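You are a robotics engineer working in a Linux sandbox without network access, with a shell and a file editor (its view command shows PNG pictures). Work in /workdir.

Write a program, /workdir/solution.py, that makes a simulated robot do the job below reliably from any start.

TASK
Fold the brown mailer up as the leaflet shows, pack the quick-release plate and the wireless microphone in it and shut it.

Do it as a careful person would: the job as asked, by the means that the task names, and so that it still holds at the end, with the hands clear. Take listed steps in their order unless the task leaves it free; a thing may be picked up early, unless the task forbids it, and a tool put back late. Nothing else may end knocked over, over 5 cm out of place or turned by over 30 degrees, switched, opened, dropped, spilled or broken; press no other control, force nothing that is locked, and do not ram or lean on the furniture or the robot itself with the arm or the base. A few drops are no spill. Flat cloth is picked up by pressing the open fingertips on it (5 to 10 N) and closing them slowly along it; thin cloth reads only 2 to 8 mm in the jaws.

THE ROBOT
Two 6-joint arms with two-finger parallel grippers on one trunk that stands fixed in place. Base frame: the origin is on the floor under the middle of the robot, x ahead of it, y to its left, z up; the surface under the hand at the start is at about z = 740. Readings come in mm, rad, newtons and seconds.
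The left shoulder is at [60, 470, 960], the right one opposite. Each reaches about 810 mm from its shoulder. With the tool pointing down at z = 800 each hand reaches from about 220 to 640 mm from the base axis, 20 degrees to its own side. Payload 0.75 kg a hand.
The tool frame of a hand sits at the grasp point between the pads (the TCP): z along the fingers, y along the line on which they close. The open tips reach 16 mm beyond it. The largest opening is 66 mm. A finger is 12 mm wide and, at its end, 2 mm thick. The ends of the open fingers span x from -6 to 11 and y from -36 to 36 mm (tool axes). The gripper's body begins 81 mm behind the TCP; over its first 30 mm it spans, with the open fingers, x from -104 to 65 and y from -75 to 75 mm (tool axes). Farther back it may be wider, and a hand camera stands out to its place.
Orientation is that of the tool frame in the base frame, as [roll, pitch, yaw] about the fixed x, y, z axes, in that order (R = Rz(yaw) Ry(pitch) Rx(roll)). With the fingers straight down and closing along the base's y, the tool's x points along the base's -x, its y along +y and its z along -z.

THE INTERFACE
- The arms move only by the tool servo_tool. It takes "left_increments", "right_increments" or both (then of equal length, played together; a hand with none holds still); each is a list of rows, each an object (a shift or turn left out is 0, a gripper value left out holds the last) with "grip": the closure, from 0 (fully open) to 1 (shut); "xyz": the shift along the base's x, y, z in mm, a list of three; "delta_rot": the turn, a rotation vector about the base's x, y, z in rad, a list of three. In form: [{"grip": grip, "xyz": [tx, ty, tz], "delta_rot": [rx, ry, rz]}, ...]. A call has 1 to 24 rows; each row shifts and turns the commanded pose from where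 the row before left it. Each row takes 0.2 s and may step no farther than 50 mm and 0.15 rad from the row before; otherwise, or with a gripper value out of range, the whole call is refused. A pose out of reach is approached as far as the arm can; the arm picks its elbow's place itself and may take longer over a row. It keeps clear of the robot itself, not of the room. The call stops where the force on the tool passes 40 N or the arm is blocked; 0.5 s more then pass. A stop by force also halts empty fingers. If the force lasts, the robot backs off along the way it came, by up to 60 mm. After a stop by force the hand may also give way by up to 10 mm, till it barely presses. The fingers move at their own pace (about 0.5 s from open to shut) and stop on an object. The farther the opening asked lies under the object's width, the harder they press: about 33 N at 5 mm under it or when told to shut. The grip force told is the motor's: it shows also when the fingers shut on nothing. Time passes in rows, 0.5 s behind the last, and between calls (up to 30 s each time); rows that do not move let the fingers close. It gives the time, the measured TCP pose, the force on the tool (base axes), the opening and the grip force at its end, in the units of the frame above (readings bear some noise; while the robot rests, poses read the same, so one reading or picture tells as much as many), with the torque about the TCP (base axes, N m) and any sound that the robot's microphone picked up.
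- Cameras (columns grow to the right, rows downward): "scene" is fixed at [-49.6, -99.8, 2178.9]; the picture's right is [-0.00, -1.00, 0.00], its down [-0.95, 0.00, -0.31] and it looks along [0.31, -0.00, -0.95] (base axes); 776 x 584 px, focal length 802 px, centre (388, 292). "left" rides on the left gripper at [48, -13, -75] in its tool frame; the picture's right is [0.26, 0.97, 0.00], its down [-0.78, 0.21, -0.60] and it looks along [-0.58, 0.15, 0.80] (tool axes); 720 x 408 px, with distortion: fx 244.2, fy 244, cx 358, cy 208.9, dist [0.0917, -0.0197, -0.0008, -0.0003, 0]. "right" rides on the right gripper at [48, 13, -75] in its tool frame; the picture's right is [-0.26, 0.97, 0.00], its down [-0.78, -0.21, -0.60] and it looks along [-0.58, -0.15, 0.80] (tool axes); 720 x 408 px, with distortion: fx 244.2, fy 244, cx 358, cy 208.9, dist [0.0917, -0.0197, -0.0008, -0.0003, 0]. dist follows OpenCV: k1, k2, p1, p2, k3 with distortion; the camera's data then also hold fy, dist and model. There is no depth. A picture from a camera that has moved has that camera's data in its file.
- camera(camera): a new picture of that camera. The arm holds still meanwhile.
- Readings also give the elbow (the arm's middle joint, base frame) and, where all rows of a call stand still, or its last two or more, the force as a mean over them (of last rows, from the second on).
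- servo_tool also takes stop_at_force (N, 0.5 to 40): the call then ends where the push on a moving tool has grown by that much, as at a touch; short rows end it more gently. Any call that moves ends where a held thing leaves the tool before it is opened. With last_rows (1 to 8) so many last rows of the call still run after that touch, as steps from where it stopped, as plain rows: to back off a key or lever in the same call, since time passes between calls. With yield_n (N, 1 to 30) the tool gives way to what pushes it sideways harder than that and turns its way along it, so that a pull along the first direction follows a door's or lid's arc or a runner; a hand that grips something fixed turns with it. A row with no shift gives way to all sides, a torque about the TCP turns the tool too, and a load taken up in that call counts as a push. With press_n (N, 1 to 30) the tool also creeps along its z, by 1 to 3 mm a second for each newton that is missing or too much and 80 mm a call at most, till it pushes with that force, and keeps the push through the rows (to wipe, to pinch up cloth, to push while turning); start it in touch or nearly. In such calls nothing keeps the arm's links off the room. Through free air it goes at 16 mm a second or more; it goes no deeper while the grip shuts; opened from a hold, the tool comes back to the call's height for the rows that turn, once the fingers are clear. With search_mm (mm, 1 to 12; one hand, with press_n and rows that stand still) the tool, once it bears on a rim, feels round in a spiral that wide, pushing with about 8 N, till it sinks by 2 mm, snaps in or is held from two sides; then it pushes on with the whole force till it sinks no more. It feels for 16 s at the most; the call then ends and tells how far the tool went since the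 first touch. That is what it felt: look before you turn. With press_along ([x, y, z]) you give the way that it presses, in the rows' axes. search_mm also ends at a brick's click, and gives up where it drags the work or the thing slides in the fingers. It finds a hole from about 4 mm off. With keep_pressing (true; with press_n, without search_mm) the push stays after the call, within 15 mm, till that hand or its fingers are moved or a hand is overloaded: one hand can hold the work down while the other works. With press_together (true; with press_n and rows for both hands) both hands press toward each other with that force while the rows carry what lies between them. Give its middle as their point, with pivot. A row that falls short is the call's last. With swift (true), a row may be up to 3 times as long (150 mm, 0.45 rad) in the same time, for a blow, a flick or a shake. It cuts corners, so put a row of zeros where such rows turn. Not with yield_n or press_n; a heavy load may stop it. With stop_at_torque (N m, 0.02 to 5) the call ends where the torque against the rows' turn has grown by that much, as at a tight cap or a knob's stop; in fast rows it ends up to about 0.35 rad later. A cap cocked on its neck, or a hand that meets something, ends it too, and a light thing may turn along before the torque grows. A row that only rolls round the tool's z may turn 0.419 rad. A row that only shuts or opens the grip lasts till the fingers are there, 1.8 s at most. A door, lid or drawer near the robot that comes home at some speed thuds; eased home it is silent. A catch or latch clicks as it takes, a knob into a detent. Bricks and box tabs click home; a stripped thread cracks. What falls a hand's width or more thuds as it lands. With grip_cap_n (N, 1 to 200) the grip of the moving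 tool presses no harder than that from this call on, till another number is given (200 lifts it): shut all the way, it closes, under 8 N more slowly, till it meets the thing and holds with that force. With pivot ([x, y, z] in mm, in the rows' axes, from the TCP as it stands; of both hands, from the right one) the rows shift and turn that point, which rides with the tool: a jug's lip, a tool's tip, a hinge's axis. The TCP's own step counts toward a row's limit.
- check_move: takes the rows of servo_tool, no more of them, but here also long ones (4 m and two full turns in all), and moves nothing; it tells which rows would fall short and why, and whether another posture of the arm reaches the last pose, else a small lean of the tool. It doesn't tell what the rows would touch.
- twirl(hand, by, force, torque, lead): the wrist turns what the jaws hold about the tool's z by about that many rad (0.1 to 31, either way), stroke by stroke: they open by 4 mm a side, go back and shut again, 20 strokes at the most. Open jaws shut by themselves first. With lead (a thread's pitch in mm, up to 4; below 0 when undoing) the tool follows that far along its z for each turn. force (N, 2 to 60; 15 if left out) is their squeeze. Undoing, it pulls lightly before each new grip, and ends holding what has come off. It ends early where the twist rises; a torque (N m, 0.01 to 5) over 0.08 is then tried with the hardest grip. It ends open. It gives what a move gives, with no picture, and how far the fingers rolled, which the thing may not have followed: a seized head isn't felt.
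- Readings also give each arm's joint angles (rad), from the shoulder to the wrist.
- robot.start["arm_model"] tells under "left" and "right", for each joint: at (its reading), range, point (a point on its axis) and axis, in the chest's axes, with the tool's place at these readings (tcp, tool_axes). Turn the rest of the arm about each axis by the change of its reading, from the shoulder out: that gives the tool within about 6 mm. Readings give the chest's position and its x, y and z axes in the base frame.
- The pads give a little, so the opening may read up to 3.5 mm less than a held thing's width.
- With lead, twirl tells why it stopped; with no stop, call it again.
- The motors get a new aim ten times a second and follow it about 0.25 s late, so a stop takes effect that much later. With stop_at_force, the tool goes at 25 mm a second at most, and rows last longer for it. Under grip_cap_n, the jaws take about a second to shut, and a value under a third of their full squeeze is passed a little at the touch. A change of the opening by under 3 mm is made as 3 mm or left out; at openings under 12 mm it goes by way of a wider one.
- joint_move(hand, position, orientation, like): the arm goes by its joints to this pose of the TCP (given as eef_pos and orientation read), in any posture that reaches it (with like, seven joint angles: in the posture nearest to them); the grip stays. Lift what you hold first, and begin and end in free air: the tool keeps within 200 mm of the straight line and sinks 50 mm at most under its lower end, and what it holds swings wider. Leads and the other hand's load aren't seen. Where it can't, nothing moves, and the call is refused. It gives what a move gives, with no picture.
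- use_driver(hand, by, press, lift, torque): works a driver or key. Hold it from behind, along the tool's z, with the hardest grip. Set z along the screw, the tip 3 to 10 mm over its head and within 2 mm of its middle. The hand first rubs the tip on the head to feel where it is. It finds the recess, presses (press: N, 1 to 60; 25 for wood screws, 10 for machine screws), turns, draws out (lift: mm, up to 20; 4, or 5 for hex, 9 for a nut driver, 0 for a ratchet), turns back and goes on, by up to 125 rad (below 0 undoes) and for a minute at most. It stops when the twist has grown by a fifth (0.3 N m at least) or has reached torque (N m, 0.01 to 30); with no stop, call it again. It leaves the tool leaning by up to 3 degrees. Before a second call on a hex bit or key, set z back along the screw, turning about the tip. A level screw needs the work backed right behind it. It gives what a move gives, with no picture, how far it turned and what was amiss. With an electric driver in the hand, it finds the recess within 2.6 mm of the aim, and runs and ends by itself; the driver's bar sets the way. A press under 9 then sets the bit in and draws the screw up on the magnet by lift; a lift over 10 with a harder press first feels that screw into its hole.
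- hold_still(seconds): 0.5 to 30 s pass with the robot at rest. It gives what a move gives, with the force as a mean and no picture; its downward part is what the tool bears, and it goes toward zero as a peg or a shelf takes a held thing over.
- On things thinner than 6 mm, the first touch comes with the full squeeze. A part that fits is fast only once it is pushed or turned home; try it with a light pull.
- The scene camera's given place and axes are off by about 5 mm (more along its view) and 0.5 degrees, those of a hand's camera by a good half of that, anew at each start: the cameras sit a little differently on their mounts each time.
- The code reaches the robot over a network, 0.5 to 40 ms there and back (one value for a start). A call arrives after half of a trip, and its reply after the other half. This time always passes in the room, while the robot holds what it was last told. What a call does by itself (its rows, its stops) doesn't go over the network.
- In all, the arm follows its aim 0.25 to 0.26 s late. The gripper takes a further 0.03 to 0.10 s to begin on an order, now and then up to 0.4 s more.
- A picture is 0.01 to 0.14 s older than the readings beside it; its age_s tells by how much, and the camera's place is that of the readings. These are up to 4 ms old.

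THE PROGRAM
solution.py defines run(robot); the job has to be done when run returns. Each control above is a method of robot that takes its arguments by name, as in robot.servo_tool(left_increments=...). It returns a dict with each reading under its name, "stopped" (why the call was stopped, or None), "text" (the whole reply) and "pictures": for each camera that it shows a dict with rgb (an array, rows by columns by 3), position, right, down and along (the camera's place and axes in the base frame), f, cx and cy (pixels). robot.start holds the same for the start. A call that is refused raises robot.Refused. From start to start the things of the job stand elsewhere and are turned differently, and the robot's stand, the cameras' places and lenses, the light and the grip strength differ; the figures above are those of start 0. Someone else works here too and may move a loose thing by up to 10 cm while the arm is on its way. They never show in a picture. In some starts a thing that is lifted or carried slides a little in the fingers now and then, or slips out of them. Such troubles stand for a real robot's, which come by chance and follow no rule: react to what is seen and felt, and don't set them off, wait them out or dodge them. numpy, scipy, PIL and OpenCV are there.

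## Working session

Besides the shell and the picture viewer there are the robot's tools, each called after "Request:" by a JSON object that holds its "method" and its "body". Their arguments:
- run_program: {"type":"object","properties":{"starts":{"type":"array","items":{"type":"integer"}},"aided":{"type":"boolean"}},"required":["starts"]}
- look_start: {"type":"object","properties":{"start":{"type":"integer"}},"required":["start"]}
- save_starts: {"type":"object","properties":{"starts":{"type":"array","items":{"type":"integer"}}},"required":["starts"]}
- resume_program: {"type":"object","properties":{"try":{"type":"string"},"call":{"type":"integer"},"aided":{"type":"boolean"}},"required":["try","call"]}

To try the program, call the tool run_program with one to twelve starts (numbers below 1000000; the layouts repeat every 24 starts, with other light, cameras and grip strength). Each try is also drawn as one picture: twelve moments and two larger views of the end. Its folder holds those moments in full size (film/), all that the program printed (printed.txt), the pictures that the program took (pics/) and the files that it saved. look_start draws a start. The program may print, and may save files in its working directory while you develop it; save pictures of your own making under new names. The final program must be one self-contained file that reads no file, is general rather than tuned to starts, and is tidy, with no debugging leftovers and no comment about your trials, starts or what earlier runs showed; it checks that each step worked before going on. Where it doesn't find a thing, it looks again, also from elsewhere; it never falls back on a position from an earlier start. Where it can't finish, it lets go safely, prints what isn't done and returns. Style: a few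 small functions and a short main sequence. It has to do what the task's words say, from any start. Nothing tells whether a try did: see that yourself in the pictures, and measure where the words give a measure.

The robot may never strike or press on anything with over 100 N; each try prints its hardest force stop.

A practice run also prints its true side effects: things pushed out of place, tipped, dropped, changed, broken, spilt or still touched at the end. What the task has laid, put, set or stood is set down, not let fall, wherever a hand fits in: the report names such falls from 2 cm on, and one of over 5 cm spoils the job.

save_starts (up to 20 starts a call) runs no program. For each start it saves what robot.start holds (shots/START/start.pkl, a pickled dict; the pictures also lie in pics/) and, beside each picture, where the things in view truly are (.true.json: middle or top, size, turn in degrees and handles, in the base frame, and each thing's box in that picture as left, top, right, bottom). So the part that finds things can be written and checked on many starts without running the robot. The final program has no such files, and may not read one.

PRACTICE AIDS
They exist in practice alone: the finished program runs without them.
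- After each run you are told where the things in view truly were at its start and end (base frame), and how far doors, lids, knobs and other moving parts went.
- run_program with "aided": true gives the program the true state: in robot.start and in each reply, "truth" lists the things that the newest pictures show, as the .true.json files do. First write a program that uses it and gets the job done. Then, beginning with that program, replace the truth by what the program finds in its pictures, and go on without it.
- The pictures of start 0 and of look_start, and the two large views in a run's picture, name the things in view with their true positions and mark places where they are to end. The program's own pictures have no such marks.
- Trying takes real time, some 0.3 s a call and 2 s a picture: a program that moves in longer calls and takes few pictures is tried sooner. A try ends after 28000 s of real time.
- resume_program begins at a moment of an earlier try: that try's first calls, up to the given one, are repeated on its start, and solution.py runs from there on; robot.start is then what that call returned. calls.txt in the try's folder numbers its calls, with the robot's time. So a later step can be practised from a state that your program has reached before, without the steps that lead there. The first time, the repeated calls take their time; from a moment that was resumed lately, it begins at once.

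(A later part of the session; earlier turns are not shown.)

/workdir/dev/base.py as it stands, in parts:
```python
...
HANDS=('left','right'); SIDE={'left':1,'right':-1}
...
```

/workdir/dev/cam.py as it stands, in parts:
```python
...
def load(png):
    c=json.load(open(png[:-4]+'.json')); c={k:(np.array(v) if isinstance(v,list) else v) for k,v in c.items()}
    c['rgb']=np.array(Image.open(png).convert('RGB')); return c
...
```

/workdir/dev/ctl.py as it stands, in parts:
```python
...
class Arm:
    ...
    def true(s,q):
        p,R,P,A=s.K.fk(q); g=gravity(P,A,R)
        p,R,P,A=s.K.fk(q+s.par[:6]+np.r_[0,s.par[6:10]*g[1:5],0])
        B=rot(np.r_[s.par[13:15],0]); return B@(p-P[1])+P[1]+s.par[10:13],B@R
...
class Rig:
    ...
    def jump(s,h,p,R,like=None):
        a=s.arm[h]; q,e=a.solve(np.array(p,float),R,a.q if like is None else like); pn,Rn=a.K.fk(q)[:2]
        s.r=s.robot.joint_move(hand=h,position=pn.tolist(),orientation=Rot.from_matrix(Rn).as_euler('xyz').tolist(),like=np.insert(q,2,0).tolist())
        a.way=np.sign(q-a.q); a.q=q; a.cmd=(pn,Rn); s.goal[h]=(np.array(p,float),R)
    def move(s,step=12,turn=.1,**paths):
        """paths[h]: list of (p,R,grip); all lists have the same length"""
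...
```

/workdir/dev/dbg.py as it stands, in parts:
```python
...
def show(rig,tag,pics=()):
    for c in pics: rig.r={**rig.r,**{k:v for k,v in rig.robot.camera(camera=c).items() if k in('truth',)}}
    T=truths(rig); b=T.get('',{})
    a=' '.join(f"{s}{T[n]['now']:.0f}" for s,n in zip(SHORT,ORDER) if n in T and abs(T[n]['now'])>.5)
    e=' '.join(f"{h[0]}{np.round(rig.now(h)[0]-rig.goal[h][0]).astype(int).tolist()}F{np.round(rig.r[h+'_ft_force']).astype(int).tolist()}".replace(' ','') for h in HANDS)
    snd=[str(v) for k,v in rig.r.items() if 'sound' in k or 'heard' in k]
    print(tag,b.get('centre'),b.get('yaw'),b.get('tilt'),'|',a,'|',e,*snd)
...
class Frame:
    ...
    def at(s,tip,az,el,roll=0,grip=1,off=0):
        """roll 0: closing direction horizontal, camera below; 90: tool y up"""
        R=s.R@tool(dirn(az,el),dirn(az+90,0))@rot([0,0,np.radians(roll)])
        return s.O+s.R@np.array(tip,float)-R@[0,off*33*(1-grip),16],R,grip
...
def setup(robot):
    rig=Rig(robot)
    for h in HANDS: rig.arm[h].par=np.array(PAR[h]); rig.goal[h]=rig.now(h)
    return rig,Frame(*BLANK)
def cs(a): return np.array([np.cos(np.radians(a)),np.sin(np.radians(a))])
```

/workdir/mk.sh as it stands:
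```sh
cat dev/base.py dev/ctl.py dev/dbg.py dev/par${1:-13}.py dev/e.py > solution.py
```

```bash
cd /workdir && cat dev/base.py dev/ctl.py dev/dbg.py dev/par13.py dev/e.py
```

```text
import numpy as np, pickle, time, cv2
from scipy.spatial.transform import Rotation as Rot
HANDS=('left','right'); SIDE={'left':1,'right':-1}
def unit(v):
    v=np.array(v,float); return v/np.linalg.norm(v)
def rot(v): return cv2.Rodrigues(np.array(v,float))[0]
def rotvec(R): return Rot.from_matrix(R).as_rotvec()
def pose(r,h): return np.array(r[h+'_eef_pos']), Rot.from_euler('xyz',r[h+'_orientation']).as_matrix()
def joints(r,h): return np.array(r[h+'_joint angles'])[[0,1,3,4,5,6]]
def tool(z,y):
    z=unit(z); y=np.array(y,float); y=unit(y-z*(y@z))
    return np.c_[np.cross(y,z),y,z]
class Kin:
    def __init__(s,m,chest=np.array([0,0,960.])):
        k=[0,1,3,4,5,6]
        s.at=np.array(m['at'])[k]; s.ax=np.array(m['axis'])[k]; s.pt=np.array(m['point'])[k]+chest
        s.ax/=np.linalg.norm(s.ax,axis=1)[:,None]
        s.rng=np.array(m['range'])[k]; s.tcp=np.array(m['tcp'])+chest
        s.R=Rot.from_matrix(np.array(m['tool_axes']).T).as_matrix()
    def fk(s,q):
        R=np.eye(3); t=np.zeros(3); P=[];A=[]
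        for i in range(6):
            P.append(R@s.pt[i]+t); A.append(R@s.ax[i])
            Ri=rot(s.ax[i]*(q[i]-s.at[i]))
            t=R@(s.pt[i]-Ri@s.pt[i])+t; R=R@Ri
        return R@s.tcp+t,R@s.R,np.array(P),np.array(A)
    def ik(s,p,R,q):
        q=np.array(q,float)
        for _ in range(60):
            p0,R0,P,A=s.fk(q); e=np.r_[p-p0,200*rotvec(R@R0.T)]
            if np.abs(e).max()<.02: break
            J=np.r_[np.cross(A,p0-P).T,200*A.T]
            dq=np.linalg.solve(J.T@J+25*np.eye(6),J.T@e); dq*=min(1,.4/np.abs(dq).max())
            q=np.clip(q+dq,s.rng[:,0],s.rng[:,1])
        return q,np.abs(e).max()
def gravity(P,A,R):
    parts=[(.8,(P[1]+P[2])/2,1),(.35,(P[2]+P[3])/2,2),(.4,(P[3]+P[4])/2,3),(.1,(P[4]+P[5])/2,4),(.85,P[4]+R[:,2]*110-R[:,0]*15,5)]
    t=np.zeros(6)
    for m,c,j in parts:
        t[:j+1]+=np.einsum('ij,ij->i',A[:j+1],np.cross(c-P[:j+1],[0,0,-9.81e-3*m]))
    return t
class Arm:
    def __init__(s,h,start):
        s.h=h; s.K=Kin(start['arm_model'][h]); s.par=np.zeros(15)
        s.cmd=pose(start,h); s.q=joints(start,h); s.way=np.zeros(6); s.grip=0.
        s.mid=np.array([0,2.8,1.4,0,0,0]); s.half=np.array([3.7,2.6,3.2,3.5,5,3.5])
    def true(s,q):
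        p,R,P,A=s.K.fk(q); g=gravity(P,A,R)
        p,R,P,A=s.K.fk(q+s.par[:6]+np.r_[0,s.par[6:10]*g[1:5],0])
        B=rot(np.r_[s.par[13:15],0]); return B@(p-P[1])+P[1]+s.par[10:13],B@R
    def solve(s,p,R,q):
        pn,Rn=p,R
        for _ in range(3):
            q,e=s.K.ik(pn,Rn,q); pt,Rt=s.true(q); p0,R0=s.K.fk(q)[:2]; pn=p0+p-pt; Rn=R@Rt.T@R0
        return s.K.ik(pn,Rn,q)[0],np.linalg.norm(p-pt)
    def lead(s,q,way):
        p,R,P,A=s.K.fk(q); g=gravity(P,A,R); k=np.array([1,g[1],g[2],1,1,1])
        return (way*s.half-s.mid)*k/1000
class Rig:
    def __init__(s,robot):
        s.robot=robot; s.r=robot.start; s.arm={h:Arm(h,robot.start) for h in HANDS}; s.goal={}; s.log=[]
        for h in HANDS: s.goal[h]=s.now(h)
    def reading(s,h): return s.arm[h].K.ik(*pose(s.r,h),joints(s.r,h))[0]
    def now(s,h): return s.arm[h].true(s.reading(h))
    def jump(s,h,p,R,like=None):
        a=s.arm[h]; q,e=a.solve(np.array(p,float),R,a.q if like is None else like); pn,Rn=a.K.fk(q)[:2]
        s.r=s.robot.joint_move(hand=h,position=pn.tolist(),orientation=Rot.from_matrix(Rn).as_euler('xyz').tolist(),like=np.insert(q,2,0).tolist())
        a.way=np.sign(q-a.q); a.q=q; a.cmd=(pn,Rn); s.goal[h]=(np.array(p,float),R)
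    def move(s,step=12,turn=.1,**paths):
        """paths[h]: list of (p,R,grip); all lists have the same length"""
        rows={h:[] for h in paths}
        for k in range(len(next(iter(paths.values())))):
            n=1
            for h,w in paths.items():
                p0,R0=s.goal[h]; n=max(n,int(np.ceil(max(np.linalg.norm(w[k][0]-p0)/step,np.linalg.norm(rotvec(w[k][1]@R0.T))/turn))))
            for h,w in paths.items():
                a=s.arm[h]; p0,R0=s.goal[h]; p1,R1,g=w[k]; wv=rotvec(R1@R0.T)
                for t in np.arange(1,n+1)/n:
                    q,e=a.solve(p0+t*(p1-p0),rot(t*wv)@R0,a.q)
                    if e>1 or abs(q[4])<.12: print('IK',h,round(e,1),q.round(2))
                    a.way=np.clip(a.way+(q-a.q)/.002,-1,1); a.q=q
                    pc,Rc=a.K.fk(q+a.lead(q,a.way))[:2]
                    d=pc-a.cmd[0]; d*=min(1,49/(np.linalg.norm(d)+1e-9)); r=rotvec(Rc@a.cmd[1].T); r*=min(1,.149/(np.linalg.norm(r)+1e-9))
                    a.cmd=(a.cmd[0]+d,rot(r)@a.cmd[1]); rows[h].append(dict(xyz=d.tolist(),delta_rot=r.tolist(),grip=float(a.grip+t*(g-a.grip))))
                s.goal[h]=(np.array(p1,float),R1); a.grip=g
        N=len(next(iter(rows.values())))
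        for i in range(0,N,24):
            s.r=s.robot.servo_tool(**{h+'_increments':v[i:i+24] for h,v in rows.items()})
            odd=[k for k in s.r if 'reach' in k]
            if s.r['stopped'] or odd: print('STOP',s.r['stopped'],odd); raise SystemExit
ORDER=['front wall','back wall','left front ear','left back ear','right front ear','right back ear','left outer wall','left wall top','left inner wall','right outer wall','right wall top','right inner wall','lid','left lid wing','right lid wing','tuck flap']
SHORT='F B lfe lbe rfe rbe lo lt li ro rt ri L lw rw T'.split()
def truths(rig): return {t['name'].replace('brown mailer','').strip():t for t in rig.r.get('truth',[])}
def show(rig,tag,pics=()):
    for c in pics: rig.r={**rig.r,**{k:v for k,v in rig.robot.camera(camera=c).items() if k in('truth',)}}
    T=truths(rig); b=T.get('',{})
    a=' '.join(f"{s}{T[n]['now']:.0f}" for s,n in zip(SHORT,ORDER) if n in T and abs(T[n]['now'])>.5)
    e=' '.join(f"{h[0]}{np.round(rig.now(h)[0]-rig.goal[h][0]).astype(int).tolist()}F{np.round(rig.r[h+'_ft_force']).astype(int).tolist()}".replace(' ','') for h in HANDS)
    snd=[str(v) for k,v in rig.r.items() if 'sound' in k or 'heard' in k]
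    print(tag,b.get('centre'),b.get('yaw'),b.get('tilt'),'|',a,'|',e,*snd)
def dirn(az,el): az,el=np.radians([az,el]); return np.array([np.cos(az)*np.cos(el),np.sin(az)*np.cos(el),-np.sin(el)])
class Frame:
    def __init__(s,x,y,a): s.set(x,y,a)
    def set(s,x,y,a): s.R=rot([0,0,a]); s.O=np.array([x,y,740.]); s.a=a
    def at(s,tip,az,el,roll=0,grip=1,off=0):
        """roll 0: closing direction horizontal, camera below; 90: tool y up"""
        R=s.R@tool(dirn(az,el),dirn(az+90,0))@rot([0,0,np.radians(roll)])
        return s.O+s.R@np.array(tip,float)-R@[0,off*33*(1-grip),16],R,grip
    def update(s,rig):
        T=truths(rig); A=[];B=[]
        ref={'':(0,0),'inside':(0,4)}; piv={'back wall':(0,61.5),'front wall':(0,-61.5),'left outer wall':(-98.2,0),'right outer wall':(98.2,0)}
        for k,v in piv.items():
            if k in T: A.append(complex(*v));B.append(complex(*T[k]['pivot'][:2]))
        if '' in T: A.append(0);B.append(complex(*T['']['centre'][:2]))
        if len(A)<2: print('no update'); return
        A=np.array(A);B=np.array(B); r=np.sum((B-B.mean())*np.conj(A-A.mean())); r/=abs(r); c=B.mean()-r*A.mean()
        s.set(c.real,c.imag,np.angle(r))
def setup(robot):
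    rig=Rig(robot)
    for h in HANDS: rig.arm[h].par=np.array(PAR[h]); rig.goal[h]=rig.now(h)
    return rig,Frame(*BLANK)
def cs(a): return np.array([np.cos(np.radians(a)),np.sin(np.radians(a))])
# cam left [ 0.5 -3.8 -4.5]
# cam right [-2.7 -2.1 -1.3]
PAR= {'left': [-0.01914, 0.01077, -0.01947, 0.04748, -0.02551, -0.00228, -0.00046, 0.00429, 0.0068, -0.00254, -7.75781, -2.22537, 1.56112, 0.00163, -0.00408], 'right': [-0.00754, 0.02426, -0.0198, 0.01816, -0.02937, -0.02693, -0.00082, 0.0023, 0.01168, 0.00057, -8.99932, -0.00905, -0.2293, 0.00658, -0.00675]}
BLANK= [286.7187, -17.0704, -1.4804]
def run(robot):
    rig,F=setup(robot)
    Lh=lambda z,u=-75: F.at([u,0,z],-20,88,0,1)
    Rh=lambda u,z,el=45,g=0: F.at([u,0,z],180,el,90,g,-1)
    rig.jump('left',*Lh(120)[:2]); rig.jump('right',*Rh(250,120)[:2])
    rig.move(left=[Lh(30)],right=[Rh(233,30)],step=20)
    rig.move(left=[Lh(0)],right=[Rh(232,1)]); show(rig,'down',['scene'])
    rig.move(left=[Lh(0,-62)],step=4); show(rig,'in')
    rig.move(right=[Rh(u+4,z) for u,z in ((227,12),(222,22))],step=5); show(rig,'22')
    for u,z in ((214,32),(204,42),(190,50),(175,56)):
        rig.move(right=[Rh(u+4,z)],step=5); show(rig,(u,z))
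    show(rig,'pic',['right'])
    rig.move(right=[Rh(245,75)]); show(rig,'off'); F.update(rig)
    def arc(h,th,r,el): return Rh(*(np.array([h,1.5])+r*cs(th)+2*cs(th-90)),el,1)
    rig.move(right=[Rh(250,12,45,1)]); show(rig,'low',['scene'])
    for top in (90,120,150):
        rig.move(right=[arc(168,t,45,45+max(0,t-90)*.4) for t in np.linspace(15,top,8)]); show(rig,top)
        rig.move(right=[arc(168,t,45,45+max(0,t-90)*.4) for t in np.linspace(top,30,8)]+[Rh(250,12,45,1)]); show(rig,'back')
    for i in range(2): rig.r=robot.hold_still(seconds=8); show(rig,'wait')
    show(rig,'end',['scene','right'])
```

View /workdir/start0/pics/000_scene.png

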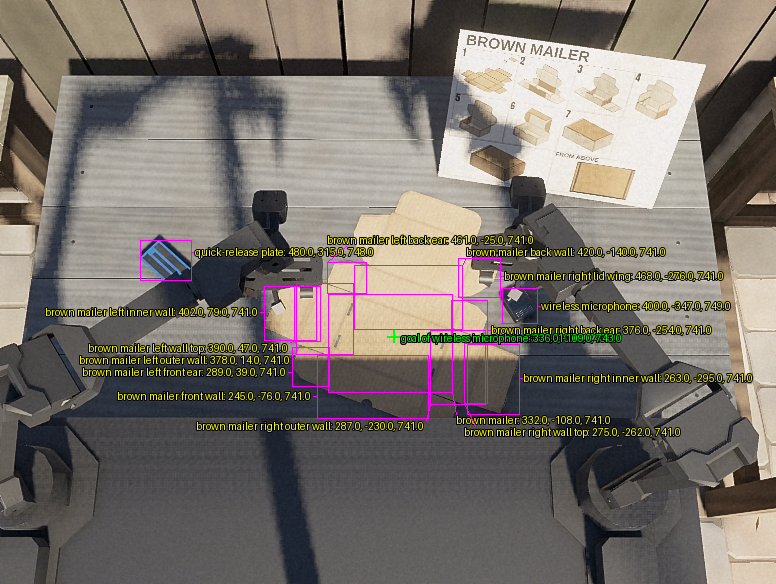

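```bash
cd /workdir && cat dev/cam.py dev/fit.py dev/flat.py tr.py t2.py mkpar.py; ls shots/13 shots/13/pics; python3 -c "
import json
t=json.load(open('shots/13/pics/000_scene.true.json'))
for x in (t if isinstance(t,list) else t.items()): print(x)
" | cut -c1-420
```

```text
import numpy as np, cv2, json
from PIL import Image
def load(png):
    c=json.load(open(png[:-4]+'.json')); c={k:(np.array(v) if isinstance(v,list) else v) for k,v in c.items()}
    c['rgb']=np.array(Image.open(png).convert('RGB')); return c
def project(c,P):
    d=P-c['position']; z=d@c['along']; x=d@c['right']/z; y=d@c['down']/z
    if 'dist' in c:
        k1,k2,p1,p2,k3=c['dist']; r=x*x+y*y; g=1+k1*r+k2*r*r+k3*r**3
        x,y=x*g+2*p1*x*y+p2*(r+2*x*x),y*g+p1*(r+2*y*y)+2*p2*x*y
    return np.stack([c['cx']+c['f']*x,c['cy']+c.get('fy',c['f'])*y],-1)
def rect(c,cx,cy,yaw,s=2,z=743,ur=(-260,260),vr=(-150,330)):
    u,v=np.meshgrid(np.arange(ur[0],ur[1],1/s),np.arange(vr[1],vr[0],-1/s))
    a=np.radians(yaw); P=np.stack([cx+u*np.cos(a)-v*np.sin(a),cy+u*np.sin(a)+v*np.cos(a),0*u+z],-1)
    m=project(c,P).astype(np.float32)
    return cv2.remap(c['rgb'],m[...,0],m[...,1],cv2.INTER_CUBIC)
import numpy as np, cv2
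from scipy.ndimage import map_coordinates, gaussian_filter1d
from cam import project
from base import rot
def cardness(rgb):
    L=np.log(cv2.GaussianBlur(rgb.astype(np.float32),(0,0),.7)+12)
    return (L[...,0]+.5*L[...,1]-1.5*L[...,2])/1.2+.25*L[...,1]
def fmask(h):
    m=np.zeros((408,720),np.uint8)
    for p in ([(0,105),(295,125),(300,170),(190,385),(150,408),(0,408)],[(425,165),(460,160),(600,245),(720,262),(720,408),(465,408)]):
        cv2.fillPoly(m,[np.array(p,np.int32)],1)
    m[:4]=1
    return m if h=='left' else np.roll(m[:,::-1],3,1)
def moved(c,x,piv):
    R=rot(x[3:]); d=dict(c); d['position']=R@(c['position']-piv)+piv+x[:3]
    for k in('right','down','along'): d[k]=R@c[k]
    return d
def profiles(c,A,mask,P,N,rng):
    d=P-c['position']; ok=d@c['along']>.45*np.linalg.norm(d,axis=1)
    T=np.cross(N,[0,0,1.]); p=project(c,P); t=project(c,P+T)-p; n=np.c_[-t[:,1],t[:,0]]; n/=np.linalg.norm(n,axis=1)[:,None]
    n*=np.sign(((project(c,P+N)-p)*n).sum(1))[:,None]
    H,W=A.shape; ok&=(p[:,0]>0)&(p[:,0]<W)&(p[:,1]>0)&(p[:,1]<H)
    i=np.where(ok)[0]; s=np.arange(-rng-4,rng+4.1,.5)
    q=p[i,None]+n[i,None]*s[:,None]
    v=map_coordinates(A,[q[...,1],q[...,0]],order=1,mode='nearest')
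    bad=map_coordinates(mask,[q[...,1],q[...,0]],order=0,cval=1)>0
    g=-gaussian_filter1d(v,2.,axis=1,order=1)*8
    g=np.clip(g,0,None); g[cv2.dilate(bad.astype(np.uint8),np.ones((1,7),np.uint8))>0]=0
    return i,p[i],n[i],s,g
def fitpose(c,h,P,N,piv,prior=(8,.06),x0=None):
    A=cardness(c['rgb']); mask=fmask(h) if h!='scene' else np.zeros(A.shape,np.uint8)
    x=np.zeros(6) if x0 is None else x0.copy(); sp=np.r_[[prior[0]]*3,[prior[1]]*3]
    def jac(cc,Pi,p,n): return np.stack([((project(moved(cc,np.eye(6)[k]*sp[k]*.01,piv),Pi)-p)*n).sum(1)*100 for k in range(6)],1)
    i,p,n,s,g=profiles(moved(c,x,piv),A,mask,P,N,45); J=jac(moved(c,x,piv),P[i],p,n)
    G=np.minimum(cv2.dilate(g,np.ones((1,9),np.uint8)),.35); rs=np.random.default_rng(0); best=np.zeros(6); 
    pop=rs.normal(size=(3000,6))*.6
    for it in range(7):
        k=np.clip(((pop@J.T-s[0])*2).round().astype(int),0,len(s)-1)
        sc=G[np.arange(len(i)),k].sum(1)-.15*(pop**2).sum(1); top=pop[np.argsort(-sc)[:60]]
        pop=np.r_[top,top[rs.integers(0,60,1500)]+.5*(top[rs.integers(0,60,1500)]-top[rs.integers(0,60,1500)])+rs.normal(size=(1500,6))*.02]
    x=x+top[0]*sp
    for sig in (6,4,3,2,1.5,1.2,1,1):
        cc=moved(c,x,piv); i,p,n,s,g=profiles(cc,A,mask,P,N,3*sig); J=jac(cc,P[i],p,n)
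        pk=(g>=np.roll(g,1,1))&(g>np.roll(g,-1,1))
        k=np.argmax(pk*np.minimum(g,.4)*np.exp(-s**2/(2*(1.5*sig)**2)),1); a=np.arange(len(k)); k=np.clip(k,1,len(s)-2)
        y0,y1,y2=g[a,k-1],g[a,k],g[a,k+1]; r=s[k]+.25*np.clip((y0-y2)/(y0-2*y1+y2-1e-9),-1,1)
        w=np.clip((y1-.05)/.15,0,1)/(1+(r/sig)**2)**2
        Hs=J.T@(J*w[:,None])+np.eye(6); x=x+np.linalg.solve(Hs,J.T@(w*r)-x/sp)*sp
    return x,dict(n=(w>.3).sum(),tot=len(i),rms=np.sqrt((w*r*r).sum()/w.sum()),cov=np.linalg.inv(Hs)*np.outer(sp,sp),i=i,w=w,r=r,obs=p+n*r[:,None],nrm=n)
import numpy as np, cv2
HALF=[(0,301.7),(61,301.7),(69,300),(75.5,295.5),(79.8,289),(81.3,281),(81.3,244.5),(87.3,244.5),(87.5,237.3),(140.2,219),(140.2,176),(130,161.5),(120.5,150),(108.5,137),(98,130),(88,127),(88,124.5),(95,124),(128,120),(151.5,106),(151.5,68),(148.5,65.3),(148.5,63.5),(161,63.5),(161,59),(228,55),(228,45),(231,43),(231,23),(228,21),(228,0)]
H2=[(u,-v) for u,v in HALF[17:-1]][::-1]+[(10,-124.3),(8.7,-119.3),(5,-115.6),(0,-114.3)]
R_=np.array(HALF+H2,float)
OUT=np.r_[R_,(R_*[-1,1])[::-1][1:-1]]   # clockwise seen from above
def samples(poly,step=6,minlen=8):
    P=[];N=[]
    for a,b in zip(poly,np.roll(poly,-1,0)):
        L=np.linalg.norm(b-a)
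        if L<minlen: continue
        d=(b-a)/L; n=max(1,int((L-4)/step))
        for t in (np.arange(n)+.5)/n: P.append(a+d*(2+t*(L-4))); N.append([-d[1],d[0]])
    return np.array(P),np.array(N)
def blankpose(things):
    ref={'':(0,0),'back wall':(0,93.1),'front wall':(0,-92.9),'lid':(0,184.4),'tuck flap':(0,272.2)}
    for s,n in((-1,'left'),(1,'right')):
        for k,(u,v) in {'back ear':(122.4,91.8),'front ear':(122.4,-91.8),'inner wall':(199.2,0),'outer wall':(130,0),'wall top':(164.8,0),'lid wing':(110.7,185.4)}.items(): ref[n+' '+k]=(s*u,v)
    A=[];B=[]
    for t in things:
        k=t['name'].replace('brown mailer','').strip()
        if k in ref and 'mailer' in t['name']: A.append(complex(*ref[k]));B.append(complex(*t['centre'][:2]))
    A=np.array(A);B=np.array(B); r=np.sum((B-B.mean())*np.conj(A-A.mean())); r/=abs(r); c=B.mean()-r*A.mean()
    return c.real,c.imag,np.angle(r)
import json,glob,pickle,numpy as np
def truth(i):
    T={}
    for f in glob.glob(f'shots/{i}/pics/*.true.json'):
        for t in json.load(open(f))['things']: T[t['name']]=t
    return T
if __name__=='__main__':
  for i in range(24):
    try: d=pickle.load(open(f'shots/{i}/start.pkl','rb'))
    except: continue
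    T=truth(i)
    print(i,[(n[:9],T[n]['centre'],T[n]['size'],T[n]['yaw']) for n in ['brown mailer','quick-release plate','wireless microphone'] if n in T], [n for n in T if 'mailer' not in n and n not in ('quick-release plate','wireless microphone')])
import sys; sys.path.insert(0,'dev')
from base import *
np.set_printoptions(suppress=True,linewidth=200)
def grav(K,q):
    p,R,P,A=K.fk(q)
    ms=[(.8,(P[1]+P[2])/2,1),(.35,(P[2]+P[3])/2,2),(.4,(P[3]+P[4])/2,3),(.1,(P[4]+P[5])/2,4),(.85,P[4]+R[:,2]*110-R[:,0]*15,5)]
    t=np.zeros(6)
    for m,c,j in ms:
        for i in range(j+1): t[i]+=A[i]@np.cross(c-P[i],[0,0,-9.81*m])/1000
    return t
def cols(K,L,h,which):
    q=joints(L['r'],h); p,R,P,A=K.fk(q); J=np.r_[np.cross(A,p-P).T,A.T]; t=grav(K,q); C=[];S=[]
    if 'off' in which: C+=list(J.T); S+=[.04]*6
    if 'cam' in which:
        for k in range(3): C.append(np.r_[R[:,k],0,0,0]); S.append(3)
        cp=R@[48,-13*SIDE[h],-75]
        for k in range(3): C.append(np.r_[np.cross(R[:,k],-cp),R[:,k]]); S.append(.005)
    if 'grav' in which:
        for k in (1,2,3,4): C.append(J[:,k]*t[k]); S.append(.02)
    if 'dir' in which:
        for k in range(6): C.append(J[:,k]*np.sign(q[k]-L['q0'][k])); S.append(.01)
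    if 'gsign' in which:
        for k in (3,5): C.append(J[:,k]*np.tanh(t[k]/.03)); S.append(.01)
    if 'base' in which:
        for k in range(3): C.append(np.r_[np.eye(3)[k],0,0,0]); S.append(5)
        for k in range(2): C.append(np.r_[np.cross(np.eye(3)[k],p-P[1]),np.eye(3)[k]]); S.append(.01)
    if 'gain' in which:
        for k in range(6): C.append(J[:,k]*(q[k]-[.9,.5,1.5,0,.9,0][k])); S.append(.02)
    return np.array(C).T,np.array(S)
for run in sys.argv[1:]:
  D=pickle.load(open(run+'/fit.pkl','rb'))
  for h in HANDS:
    K=Kin(D['start']['arm_model'][h]); Ls=[L for L in D['log'] if L['h']==h]
    print(run,h,'fk-vs-read',np.abs([K.fk(joints(L['r'],h))[0]-pose(L['r'],h)[0] for L in Ls]).max())
    for which in (['off','cam'],['off','cam','grav'],['off','cam','grav','dir'],['off','cam','grav','dir','gsign'],['off','cam','grav','base'],['off','cam','grav','dir','gsign','base'],['off','cam','grav','dir','gsign','base','gain']):
        A=[];b=[];Cs=[]
        for L in Ls:
            C,S=cols(K,L,h,which); W=np.linalg.cholesky(np.linalg.inv(L['I']['cov']+np.diag([.2**2]*3+[.001**2]*3))).T
            A.append(W@C*S); b.append(W@L['e']); Cs.append(C*S)
        w=np.ones(len(A))
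        for it in range(8):
            AA=np.vstack([a*k for a,k in zip(A,w)]); bb=np.concatenate([a*k for a,k in zip(b,w)])
            x=np.linalg.solve(AA.T@AA+np.eye(len(S)),AA.T@bb); chi=np.array([np.sqrt(np.mean((a@x-c)**2)) for a,c in zip(A,b)]); w=1/np.sqrt(1+(chi/2)**2)
        res=np.array([c@x-L['e'] for c,L in zip(Cs,Ls)])
        print(' ',which[2:],'chi',np.median(chi).round(2),np.median(np.abs(res[:,:3]),0).round(1),np.degrees(np.median(np.abs(res[:,3:]),0)).round(2))
        if len(which) in(6,): print('    ',np.where(S<1,np.degrees(x*S),x*S).round(2))
import sys; sys.path.insert(0,'dev')
src=open('t2.py').read().split('for run in')[0]; exec(src)
from flat import blankpose
D=pickle.load(open(sys.argv[1]+'/fit.pkl','rb')); out={}
for h in HANDS:
    K=Kin(D['start']['arm_model'][h]); A=[];b=[]
    for L in D['log']:
        if L['h']!=h: continue
        C,S=cols(K,L,h,['off','cam','grav','base']); W=np.linalg.cholesky(np.linalg.inv(L['I']['cov']+np.diag([.2**2]*3+[.001**2]*3))).T
        A.append(W@C*S); b.append(W@L['e'])
    w=np.ones(len(A))
    for it in range(8):
        AA=np.vstack([a*k for a,k in zip(A,w)]); bb=np.concatenate([a*k for a,k in zip(b,w)])
        x=np.linalg.solve(AA.T@AA+np.eye(len(S)),AA.T@bb); chi=np.array([np.sqrt(np.mean((a@x-c)**2)) for a,c in zip(A,b)]); w=1/np.sqrt(1+(chi/2)**2)
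    x=x*S; out[h]=np.r_[x[:6],x[12:]].round(5).tolist(); print('# cam',h,x[6:9].round(1))
print('PAR=',out); print('BLANK=',[round(float(v),4) for v in blankpose(D['scene']['truth']+D['start']['truth'])])
shots/13:
pics
start.pkl

shots/13/pics:
000_left.json
000_left.png
000_left.true.json
000_right.json
000_right.png
000_right.true.json
000_scene.json
000_scene.png
000_scene.true.json
('time_s', 0.0)
('things', [{'name': 'brown mailer', 'centre': [287.0, -17.0, 741.0], 'size': [196.0, 123.0, 3.0], 'yaw': -85.0, 'tilt': 0, 'foot_top_z': [740.0, 743.0], 'box': [264, 285, 393, 372]}, {'name': 'quick-release plate', 'centre': [507.0, 217.0, 748.0], 'size': [50.0, 90.0, 17.0], 'yaw': 1.0, 'tilt': 0, 'foot_top_z': [740.0, 756.0], 'box': [182, 152, 243, 192]}, {'name': 'brown mailer inside', 'top': [291.0, -17.0, 743.0]
```

```bash
cd /workdir && ls runs/007_start13 runs/007_start13/film runs/007_start13/pics; cat runs/007_start13/calls.txt; cat runs/007_start13/printed.txt; ls v
```

```text
runs/007_start13:
calls.txt
film
film.png
pics
printed.txt
solution.py

runs/007_start13/film:
00_0s.png
01_6s.png
02_6s.png
03_7s.png
04_13s.png
05_13s.png
06_18s.png
07_18s.png
08_25s.png
09_29s.png
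10_29s.png
11_29s.png

runs/007_start13/pics:
000_left.json
000_left.png
000_right.json
000_right.png
000_scene.json
000_scene.png
006_scene.json
006_scene.png
013_right.json
013_right.png
018_right.json
018_right.png
024_right.json
024_right.png
028_scene.json
028_scene.png
029_right.json
029_right.png
1 1.5 s joint_move
2 3.6 s joint_move
3 5.8 s servo_tool
4 7.0 s servo_tool
5 7.0 s camera
6 8.2 s servo_tool
7 8.9 s servo_tool
8 9.7 s servo_tool
9 10.4 s servo_tool
10 11.2 s servo_tool
11 11.9 s servo_tool
12 12.0 s camera
13 12.9 s servo_tool
14 14.1 s servo_tool
15 15.4 s servo_tool
16 15.5 s camera
17 16.9 s servo_tool
18 18.4 s servo_tool
19 20.0 s servo_tool
20 22.2 s servo_tool
21 22.2 s camera
22 24.8 s servo_tool
23 28.6 s servo_tool
24 28.6 s camera
25 28.7 s camera
down [287.0, -19.0, 741.0] -85.0 0 |  | l[1,-3,7]F[-6,14,14] r[-2,0,0]F[-10,-5,14]
(234, 0) [288.0, -19.0, 741.0] -85.0 0 |  | l[1,-4,7]F[-5,11,11] r[2,-6,0]F[-6,-16,18]
(230, 0) [288.0, -20.0, 741.0] -85.0 0 |  | l[1,-4,7]F[-5,9,10] r[3,-6,0]F[-6,-17,18]
(227, 0) [288.0, -20.0, 741.0] -85.0 0 |  | l[1,-4,7]F[-5,9,11] r[3,-5,0]F[-6,-15,16]
(226, 2) [288.0, -20.0, 741.0] -85.0 0 |  | l[1,-4,7]F[-4,10,11] r[2,-3,-1]F[0,-7,-4]
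(225, 5) [288.0, -20.0, 741.0] -85.0 0 |  | l[1,-4,7]F[-5,10,11] r[2,-4,-2]F[5,-6,-8]
(224, 8) [288.0, -20.0, 741.0] -85.0 0 | rt1 ri1 | l[1,-4,7]F[-4,9,12] r[2,-4,-3]F[8,-8,-9]
(223, 12) [288.0, -20.0, 741.0] -85.0 0 | rt2 ri3 | l[1,-5,7]F[-4,9,10] r[3,-5,-4]F[6,-9,-8]
(220, 20) [288.0, -19.0, 741.0] -85.0 0 | rt7 ri7 | l[2,-5,7]F[-3,8,11] r[3,-6,-3]F[7,-9,-7]
(212, 30) [288.0, -16.0, 741.0] -84.0 0 | rt11 ri13 | l[2,-5,6]F[-4,9,11] r[4,-7,-2]F[4,-13,-4]
(200, 40) [288.0, -11.0, 741.0] -84.0 0 | rt13 ri25 | l[2,-5,6]F[-3,8,11] r[5,-7,1]F[-4,-15,2]
(185, 50) [288.0, -10.0, 741.0] -84.0 0 | rt6 ri54 | l[3,-5,6]F[-2,7,10] r[5,-3,5]F[-4,-11,4]
(170, 60) [288.0, -10.0, 741.0] -84.0 0 | rt7 ri71 | l[3,-5,6]F[-4,8,11] r[4,0,2]F[-1,-6,-1]
(170, 30) [288.0, -10.0, 741.0] -84.0 0 | ri34 | l[3,-5,7]F[-1,5,11] r[0,0,-1]F[-4,-3,4]
(200, 10) [288.0, -10.0, 741.0] -84.0 0 | rt-4 ri12 | l[3,-5,7]F[-1,5,11] r[1,0,0]F[4,3,4]
(260, 10) [288.0, -11.0, 741.0] -84.0 0 | rt-1 ri25 | l[3,-5,7]F[-2,5,12] r[1,1,0]F[7,3,-9]
end [288.0, -11.0, 741.0] -84.0 0 | rt-1 ri25 | l[3,-5,7]F[-2,5,12] r[1,1,0]F[7,3,-9]
a.png
leaf.png
scenes0.png
scenes1.png
scenes2.png
scenesb0.png
scenesb1.png
```

```bash
cd /workdir && python3 -c "
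import json
t=json.load(open('shots/13/pics/000_scene.true.json'))
for x in t['things']: print(json.dumps(x))
" | cut -c1-520; python3 -c "
from PIL import Image
print(Image.open('v/leaf.png').size)"
```

```text
{"name": "brown mailer", "centre": [287.0, -17.0, 741.0], "size": [196.0, 123.0, 3.0], "yaw": -85.0, "tilt": 0, "foot_top_z": [740.0, 743.0], "box": [264, 285, 393, 372]}
{"name": "quick-release plate", "centre": [507.0, 217.0, 748.0], "size": [50.0, 90.0, 17.0], "yaw": 1.0, "tilt": 0, "foot_top_z": [740.0, 756.0], "box": [182, 152, 243, 192]}
{"name": "brown mailer inside", "top": [291.0, -17.0, 743.0], "size": [152.0, 96.0], "yaw": -85.0}
{"name": "wireless microphone", "centre": [451.0, -298.0, 749.0], "size": [46.0, 50.0, 18.0], "yaw": 132.0, "tilt": 0, "foot_top_z": [740.0, 758.0]}
{"name": "brown mailer left back ear", "centre": [367.0, 113.0, 741.0], "handles": [[361.0, 135.0, 741.0]], "moves": "turns", "axis": [1.0, 0.09, 0.0], "pivot": [372.0, 86.0, 741.0], "now": 0.0, "shut_open": [90.0, 0.0], "box": [239, 249, 278, 284]}
{"name": "brown mailer left lid wing", "centre": [461.0, 110.0, 741.0], "handles": [[472.0, 133.0, 741.0]], "moves": "turns", "axis": [1.0, 0.09, 0.0], "pivot": [461.0, 86.0, 741.0], "now": 0.0, "shut_open": [90.0, 0.0], "box": [253, 180, 289, 246]}
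{"name": "brown mailer left wall top", "centre": [272.0, 147.0, 741.0], "moves": "turns", "axis": [1.0, 0.09, 0.0], "pivot": [272.0, 144.0, 741.0], "now": 0.0, "shut_open": [90.0, 0.0], "box": [221, 284, 233, 357]}
{"name": "brown mailer left inner wall", "centre": [269.0, 181.0, 741.0], "handles": [[267.0, 204.0, 741.0]], "moves": "turns", "axis": [1.0, 0.09, 0.0], "pivot": [272.0, 150.0, 741.0], "now": 0.0, "shut_open": [90.0, 0.0], "box": [183, 283, 229, 356]}
{"name": "brown mailer left outer wall", "centre": [275.0, 112.0, 741.0], "moves": "turns", "axis": [1.0, 0.09, 0.0], "pivot": [278.0, 81.0, 741.0], "now": 0.0, "shut_open": [90.0, 0.0], "box": [225, 282, 272, 362]}
{"name": "brown mailer back wall", "centre": [380.0, -9.0, 741.0], "moves": "turns", "axis": [0.09, -1.0, 0.0], "pivot": [348.0, -12.0, 741.0], "now": -0.0, "shut_open": [90.0, 0.0], "box": [274, 247, 395, 295]}
{"name": "brown mailer lid", "centre": [470.0, 0.0, 741.0], "moves": "turns", "axis": [0.09, -1.0, 0.0], "pivot": [411.0, -6.0, 741.0], "now": -0.0, "shut_open": [90.0, 0.0], "box": [282, 176, 396, 256]}
{"name": "brown mailer left front ear", "centre": [184.0, 97.0, 741.0], "handles": [[186.0, 119.0, 741.0]], "moves": "turns", "axis": [1.0, 0.09, 0.0], "pivot": [185.0, 69.0, 741.0], "now": -0.0, "shut_open": [90.0, 0.0], "box": [228, 361, 266, 388]}
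{"name": "brown mailer tuck flap", "centre": [558.0, 7.0, 741.0], "handles": [[578.0, 9.0, 741.0]], "moves": "turns", "axis": [0.09, -1.0, 0.0], "pivot": [530.0, 5.0, 741.0], "now": -0.0, "shut_open": [90.0, 0.0], "box": [293, 144, 394, 185]}
{"name": "brown mailer right inner wall", "centre": [305.0, -215.0, 741.0], "handles": [[307.0, -239.0, 741.0]], "moves": "turns", "axis": [-1.0, -0.09, 0.0], "pivot": [302.0, -184.0, 741.0], "now": 0.0, "shut_open": [90.0, 0.0], "box": [430, 301, 473, 375]}
{"name": "brown mailer right wall top", "centre": [302.0, -181.0, 741.0], "moves": "turns", "axis": [-1.0, -0.09, 0.0], "pivot": [301.0, -178.0, 741.0], "now": 0.0, "shut_open": [90.0, 0.0], "box": [426, 300, 436, 374]}
{"name": "brown mailer right outer wall", "centre": [298.0, -147.0, 741.0], "moves": "turns", "axis": [-1.0, -0.09, 0.0], "pivot": [296.0, -115.0, 741.0], "now": 0.0, "shut_open": [90.0, 0.0], "box": [387, 295, 432, 376]}
(1500, 1050)
```

View /workdir/v/leaf.png

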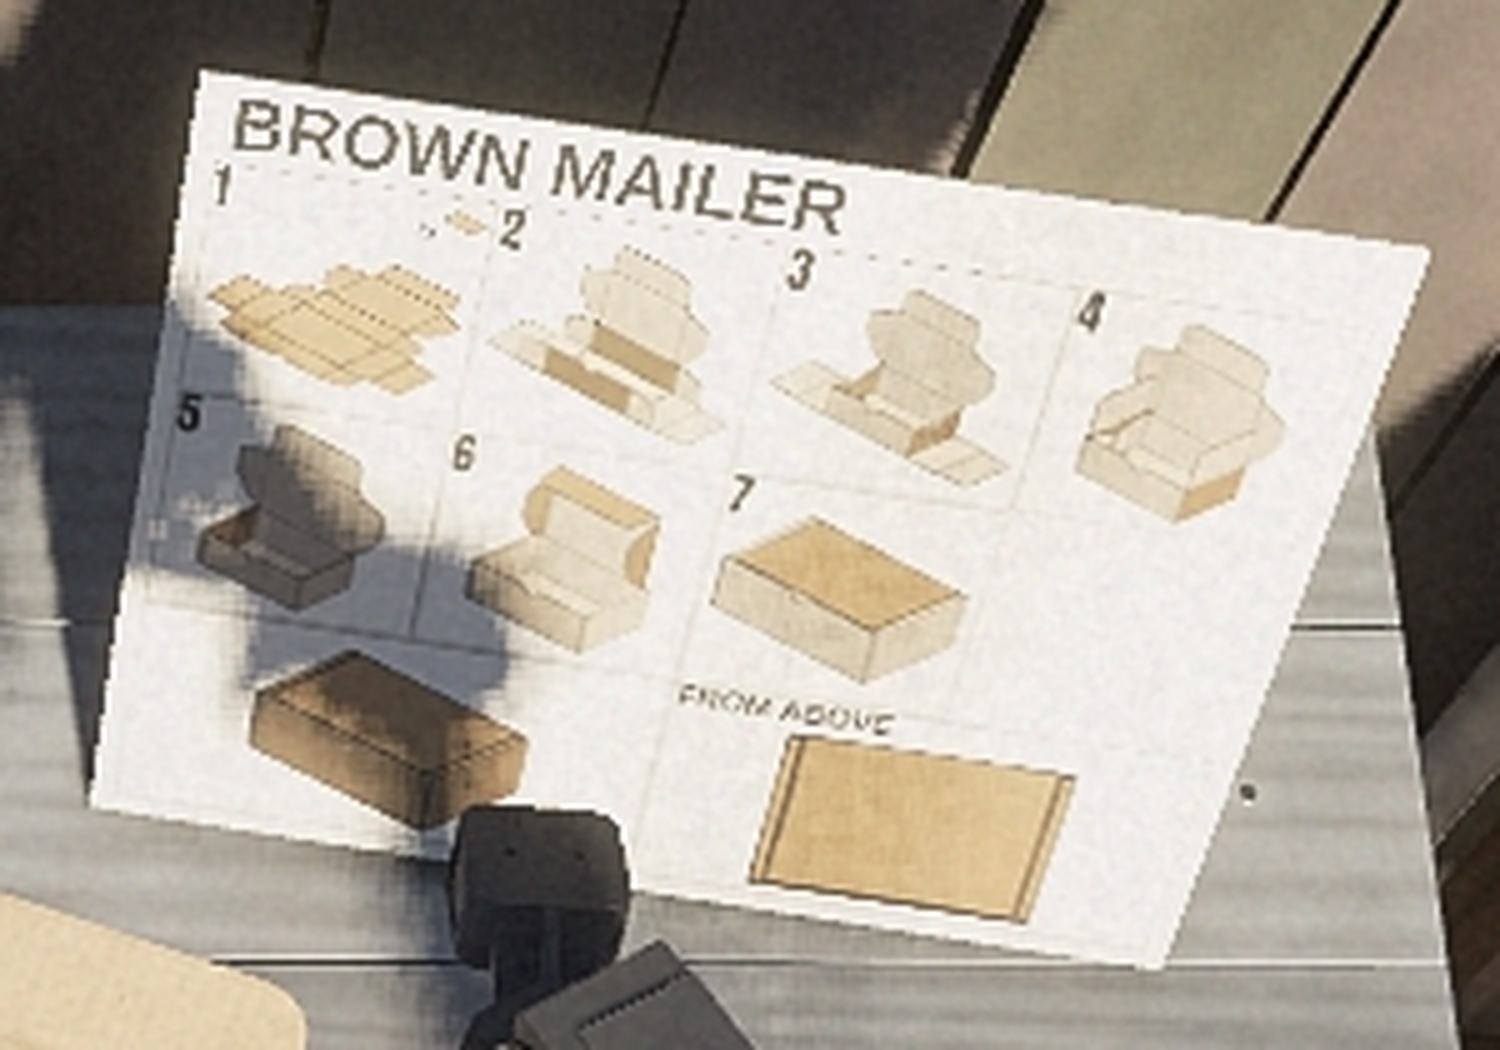

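View /workdir/runs/007_start13/film.png

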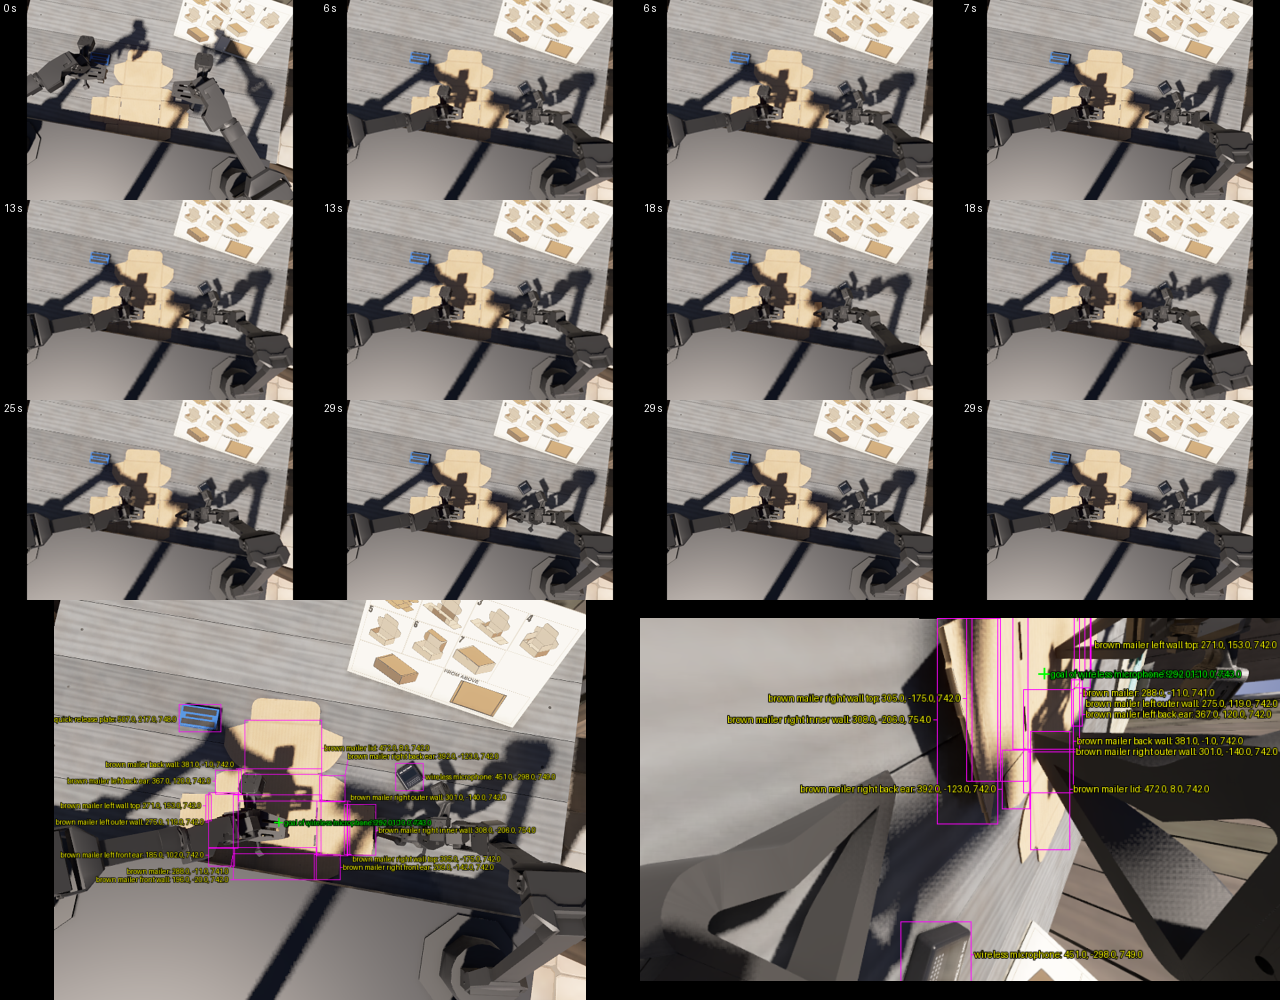

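```bash
cd /workdir && cat > dev/e.py <<'E'
def run(robot):
    rig,F=setup(robot)
    def both(u,z,el=60,g=0,v=0): return dict(left=F.at([-u,v,z],0,el,-90,g,1),right=F.at([u,v,z],180,el,90,g,-1))
    def go(pts,**k):
        P=[both(*p) for p in pts]; rig.move(left=[p['left'] for p in P],right=[p['right'] for p in P],**k)
    for h in HANDS: rig.jump(h,*both(240,120)[h][:2])
    go([(235,30)],step=20)
    go([(235,-1)]); show(rig,'down',['scene'])
    go([(222,-1)],step=4); show(rig,'in')
    def arc(th,r,el=60,g=0,h=168): return (*(np.array([h,1.5])+r*cs(th)),el,g)
    go([arc(t,54) for t in (5,12,20,30)],step=8); show(rig,30)
    go([arc(t,54) for t in (40,50,60)],step=8); show(rig,60)
    go([arc(t,54) for t in (70,80,90)],step=8); show(rig,90,['scene'])
    go([(175,75),(245,75)]); show(rig,'off')
    for i in range(2): rig.r=robot.hold_still(seconds=5); show(rig,'wait')
    go([(245,75,60,1),(240,8,50,1)]); show(rig,'low',['scene'])
    for top in (120,150,175):
        go([arc(t,45,50+max(0,t-90)*.3,1) for t in np.linspace(8,top,10)]); show(rig,top)
        go([arc(t,45,50+max(0,t-90)*.3,1) for t in np.linspace(top,20,10)]); show(rig,'back')
    for i in range(2): rig.r=robot.hold_still(seconds=8); show(rig,'wait')
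    show(rig,'end',['scene','right'])
E
sh mk.sh
```

```text
(no output)
```

Request:
{"method": "run_program", "body": {"starts": [13], "aided": true}}

```text
start 13: the program ran to its end; ended at 7 s after 6 calls; force stops 1, the hardest at 42 N; side effects: none; picture: runs/013_start13/film.png
truly, at the start (base frame, mm): brown mailer middle [287.0, -17.0, 741.0], turned -85.0 degrees; quick-release plate middle [507.0, 217.0, 748.0], turned 1.0 degrees; brown mailer inside top [291.0, -17.0, 743.0], turned -85.0 degrees; wireless microphone middle [451.0, -298.0, 749.0], turned 132.0 degrees; brown mailer left back ear middle [367.0, 113.0, 741.0], turned to 0.0 degrees (shut 90.0, open 0.0); brown mailer left lid wing middle [461.0, 110.0, 741.0], turned to 0.0 degrees (shut 90.0, open 0.0); brown mailer left wall top middle [272.0, 147.0, 741.0], turned to 0.0 degrees (shut 90.0, open 0.0); brown mailer left inner wall middle [269.0, 181.0, 741.0], turned to 0.0 degrees (shut 90.0, open 0.0); brown mailer left outer wall middle [275.0, 112.0, 741.0], turned to 0.0 degrees (shut 90.0, open 0.0); brown mailer back wall middle [380.0, -9.0, 741.0], turned to -0.0 degrees (shut 90.0, open 0.0); brown mailer lid middle [470.0, 0.0, 741.0], turned to -0.0 degrees (shut 90.0, open 0.0); brown mailer left front ear middle [184.0, 97.0, 741.0], turned to -0.0 degrees (shut 90.0, open 0.0); brown mailer tuck flap middle [558.0, 7.0, 741.0], turned to -0.0 degrees (shut 90.0, open 0.0); brown mailer right inner wall middle [305.0, -215.0, 741.0], turned to 0.0 degrees (shut 90.0, open 0.0); brown mailer right wall top middle [302.0, -181.0, 741.0], turned to 0.0 degrees (shut 90.0, open 0.0); brown mailer right outer wall middle [298.0, -147.0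, 741.0], turned to 0.0 degrees (shut 90.0, open 0.0)
truly, at the end (base frame, mm): brown mailer middle [287.0, -17.0, 741.0], turned -85.0 degrees; quick-release plate middle [507.0, 217.0, 748.0], turned 1.0 degrees; brown mailer inside top [291.0, -17.0, 743.0], turned -85.0 degrees; wireless microphone middle [451.0, -298.0, 749.0], turned 132.0 degrees; brown mailer right inner wall middle [305.0, -215.0, 741.0], turned to 0.0 degrees (shut 90.0, open 0.0); brown mailer left inner wall middle [269.0, 181.0, 741.0], turned to 0.0 degrees (shut 90.0, open 0.0); brown mailer right wall top middle [302.0, -181.0, 741.0], turned to 0.0 degrees (shut 90.0, open 0.0); brown mailer left wall top middle [272.0, 147.0, 741.0], turned to 0.0 degrees (shut 90.0, open 0.0); brown mailer right outer wall middle [298.0, -147.0, 741.0], turned to 0.0 degrees (shut 90.0, open 0.0); brown mailer left outer wall middle [275.0, 112.0, 741.0], turned to 0.0 degrees (shut 90.0, open 0.0); brown mailer right back ear middle [389.0, -131.0, 741.0], turned to 0.0 degrees (shut 90.0, open 0.0); brown mailer right front ear middle [206.0, -147.0, 741.0], turned to -0.0 degrees (shut 90.0, open 0.0); brown mailer left front ear middle [184.0, 97.0, 741.0], turned to -0.0 degrees (shut 90.0, open 0.0); brown mailer left back ear middle [367.0, 113.0, 741.0], turned to 0.0 degrees (shut 90.0, open 0.0); brown mailer right lid wing middle [481.0, -110.0, 741.0], turned to 0.0 degrees (shut 90.0, open 0.0); brown mailer left lid wing middle [461.0, 110.0, 741.0], turned to 0.0 degrees (shut 90.0, open 0.0)
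truly, parts that move: brown mailer left back ear turns from 90 (shut) to 0 (open) degrees: 0 at the start, 0 to 0 on the way, 0 at the end; brown mailer left lid wing turns from 90 (shut) to 0 (open) degrees: 0 at the start, 0 to 0 on the way, 0 at the end; brown mailer left wall top turns from 90 (shut) to 0 (open) degrees: 0 at the start, 0 to 0 on the way, 0 at the end; brown mailer left inner wall turns from 90 (shut) to 0 (open) degrees: 0 at the start, 0 to 0 on the way, 0 at the end; brown mailer left outer wall turns from 90 (shut) to 0 (open) degrees: 0 at the start, 0 to 0 on the way, 0 at the end; brown mailer back wall turns from 90 (shut) to 0 (open) degrees: -0 at the start, -0 to -0 on the way, -0 at the end; brown mailer lid turns from 90 (shut) to 0 (open) degrees: -0 at the start, -0 to -0 on the way, -0 at the end; brown mailer left front ear turns from 90 (shut) to 0 (open) degrees: -0 at the start, -0 to -0 on the way, -0 at the end
down [287.0, -17.0, 741.0] -85.0 0 |  | l[0,0,3]F[-8,12,24] r[1,0,1]F[-1,-6,13]
STOP stopped in row 3 (left hand): the force on the tool passed its limit at 42 N (the readings are from after the stop); the commanded pose is now the measured one []
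```

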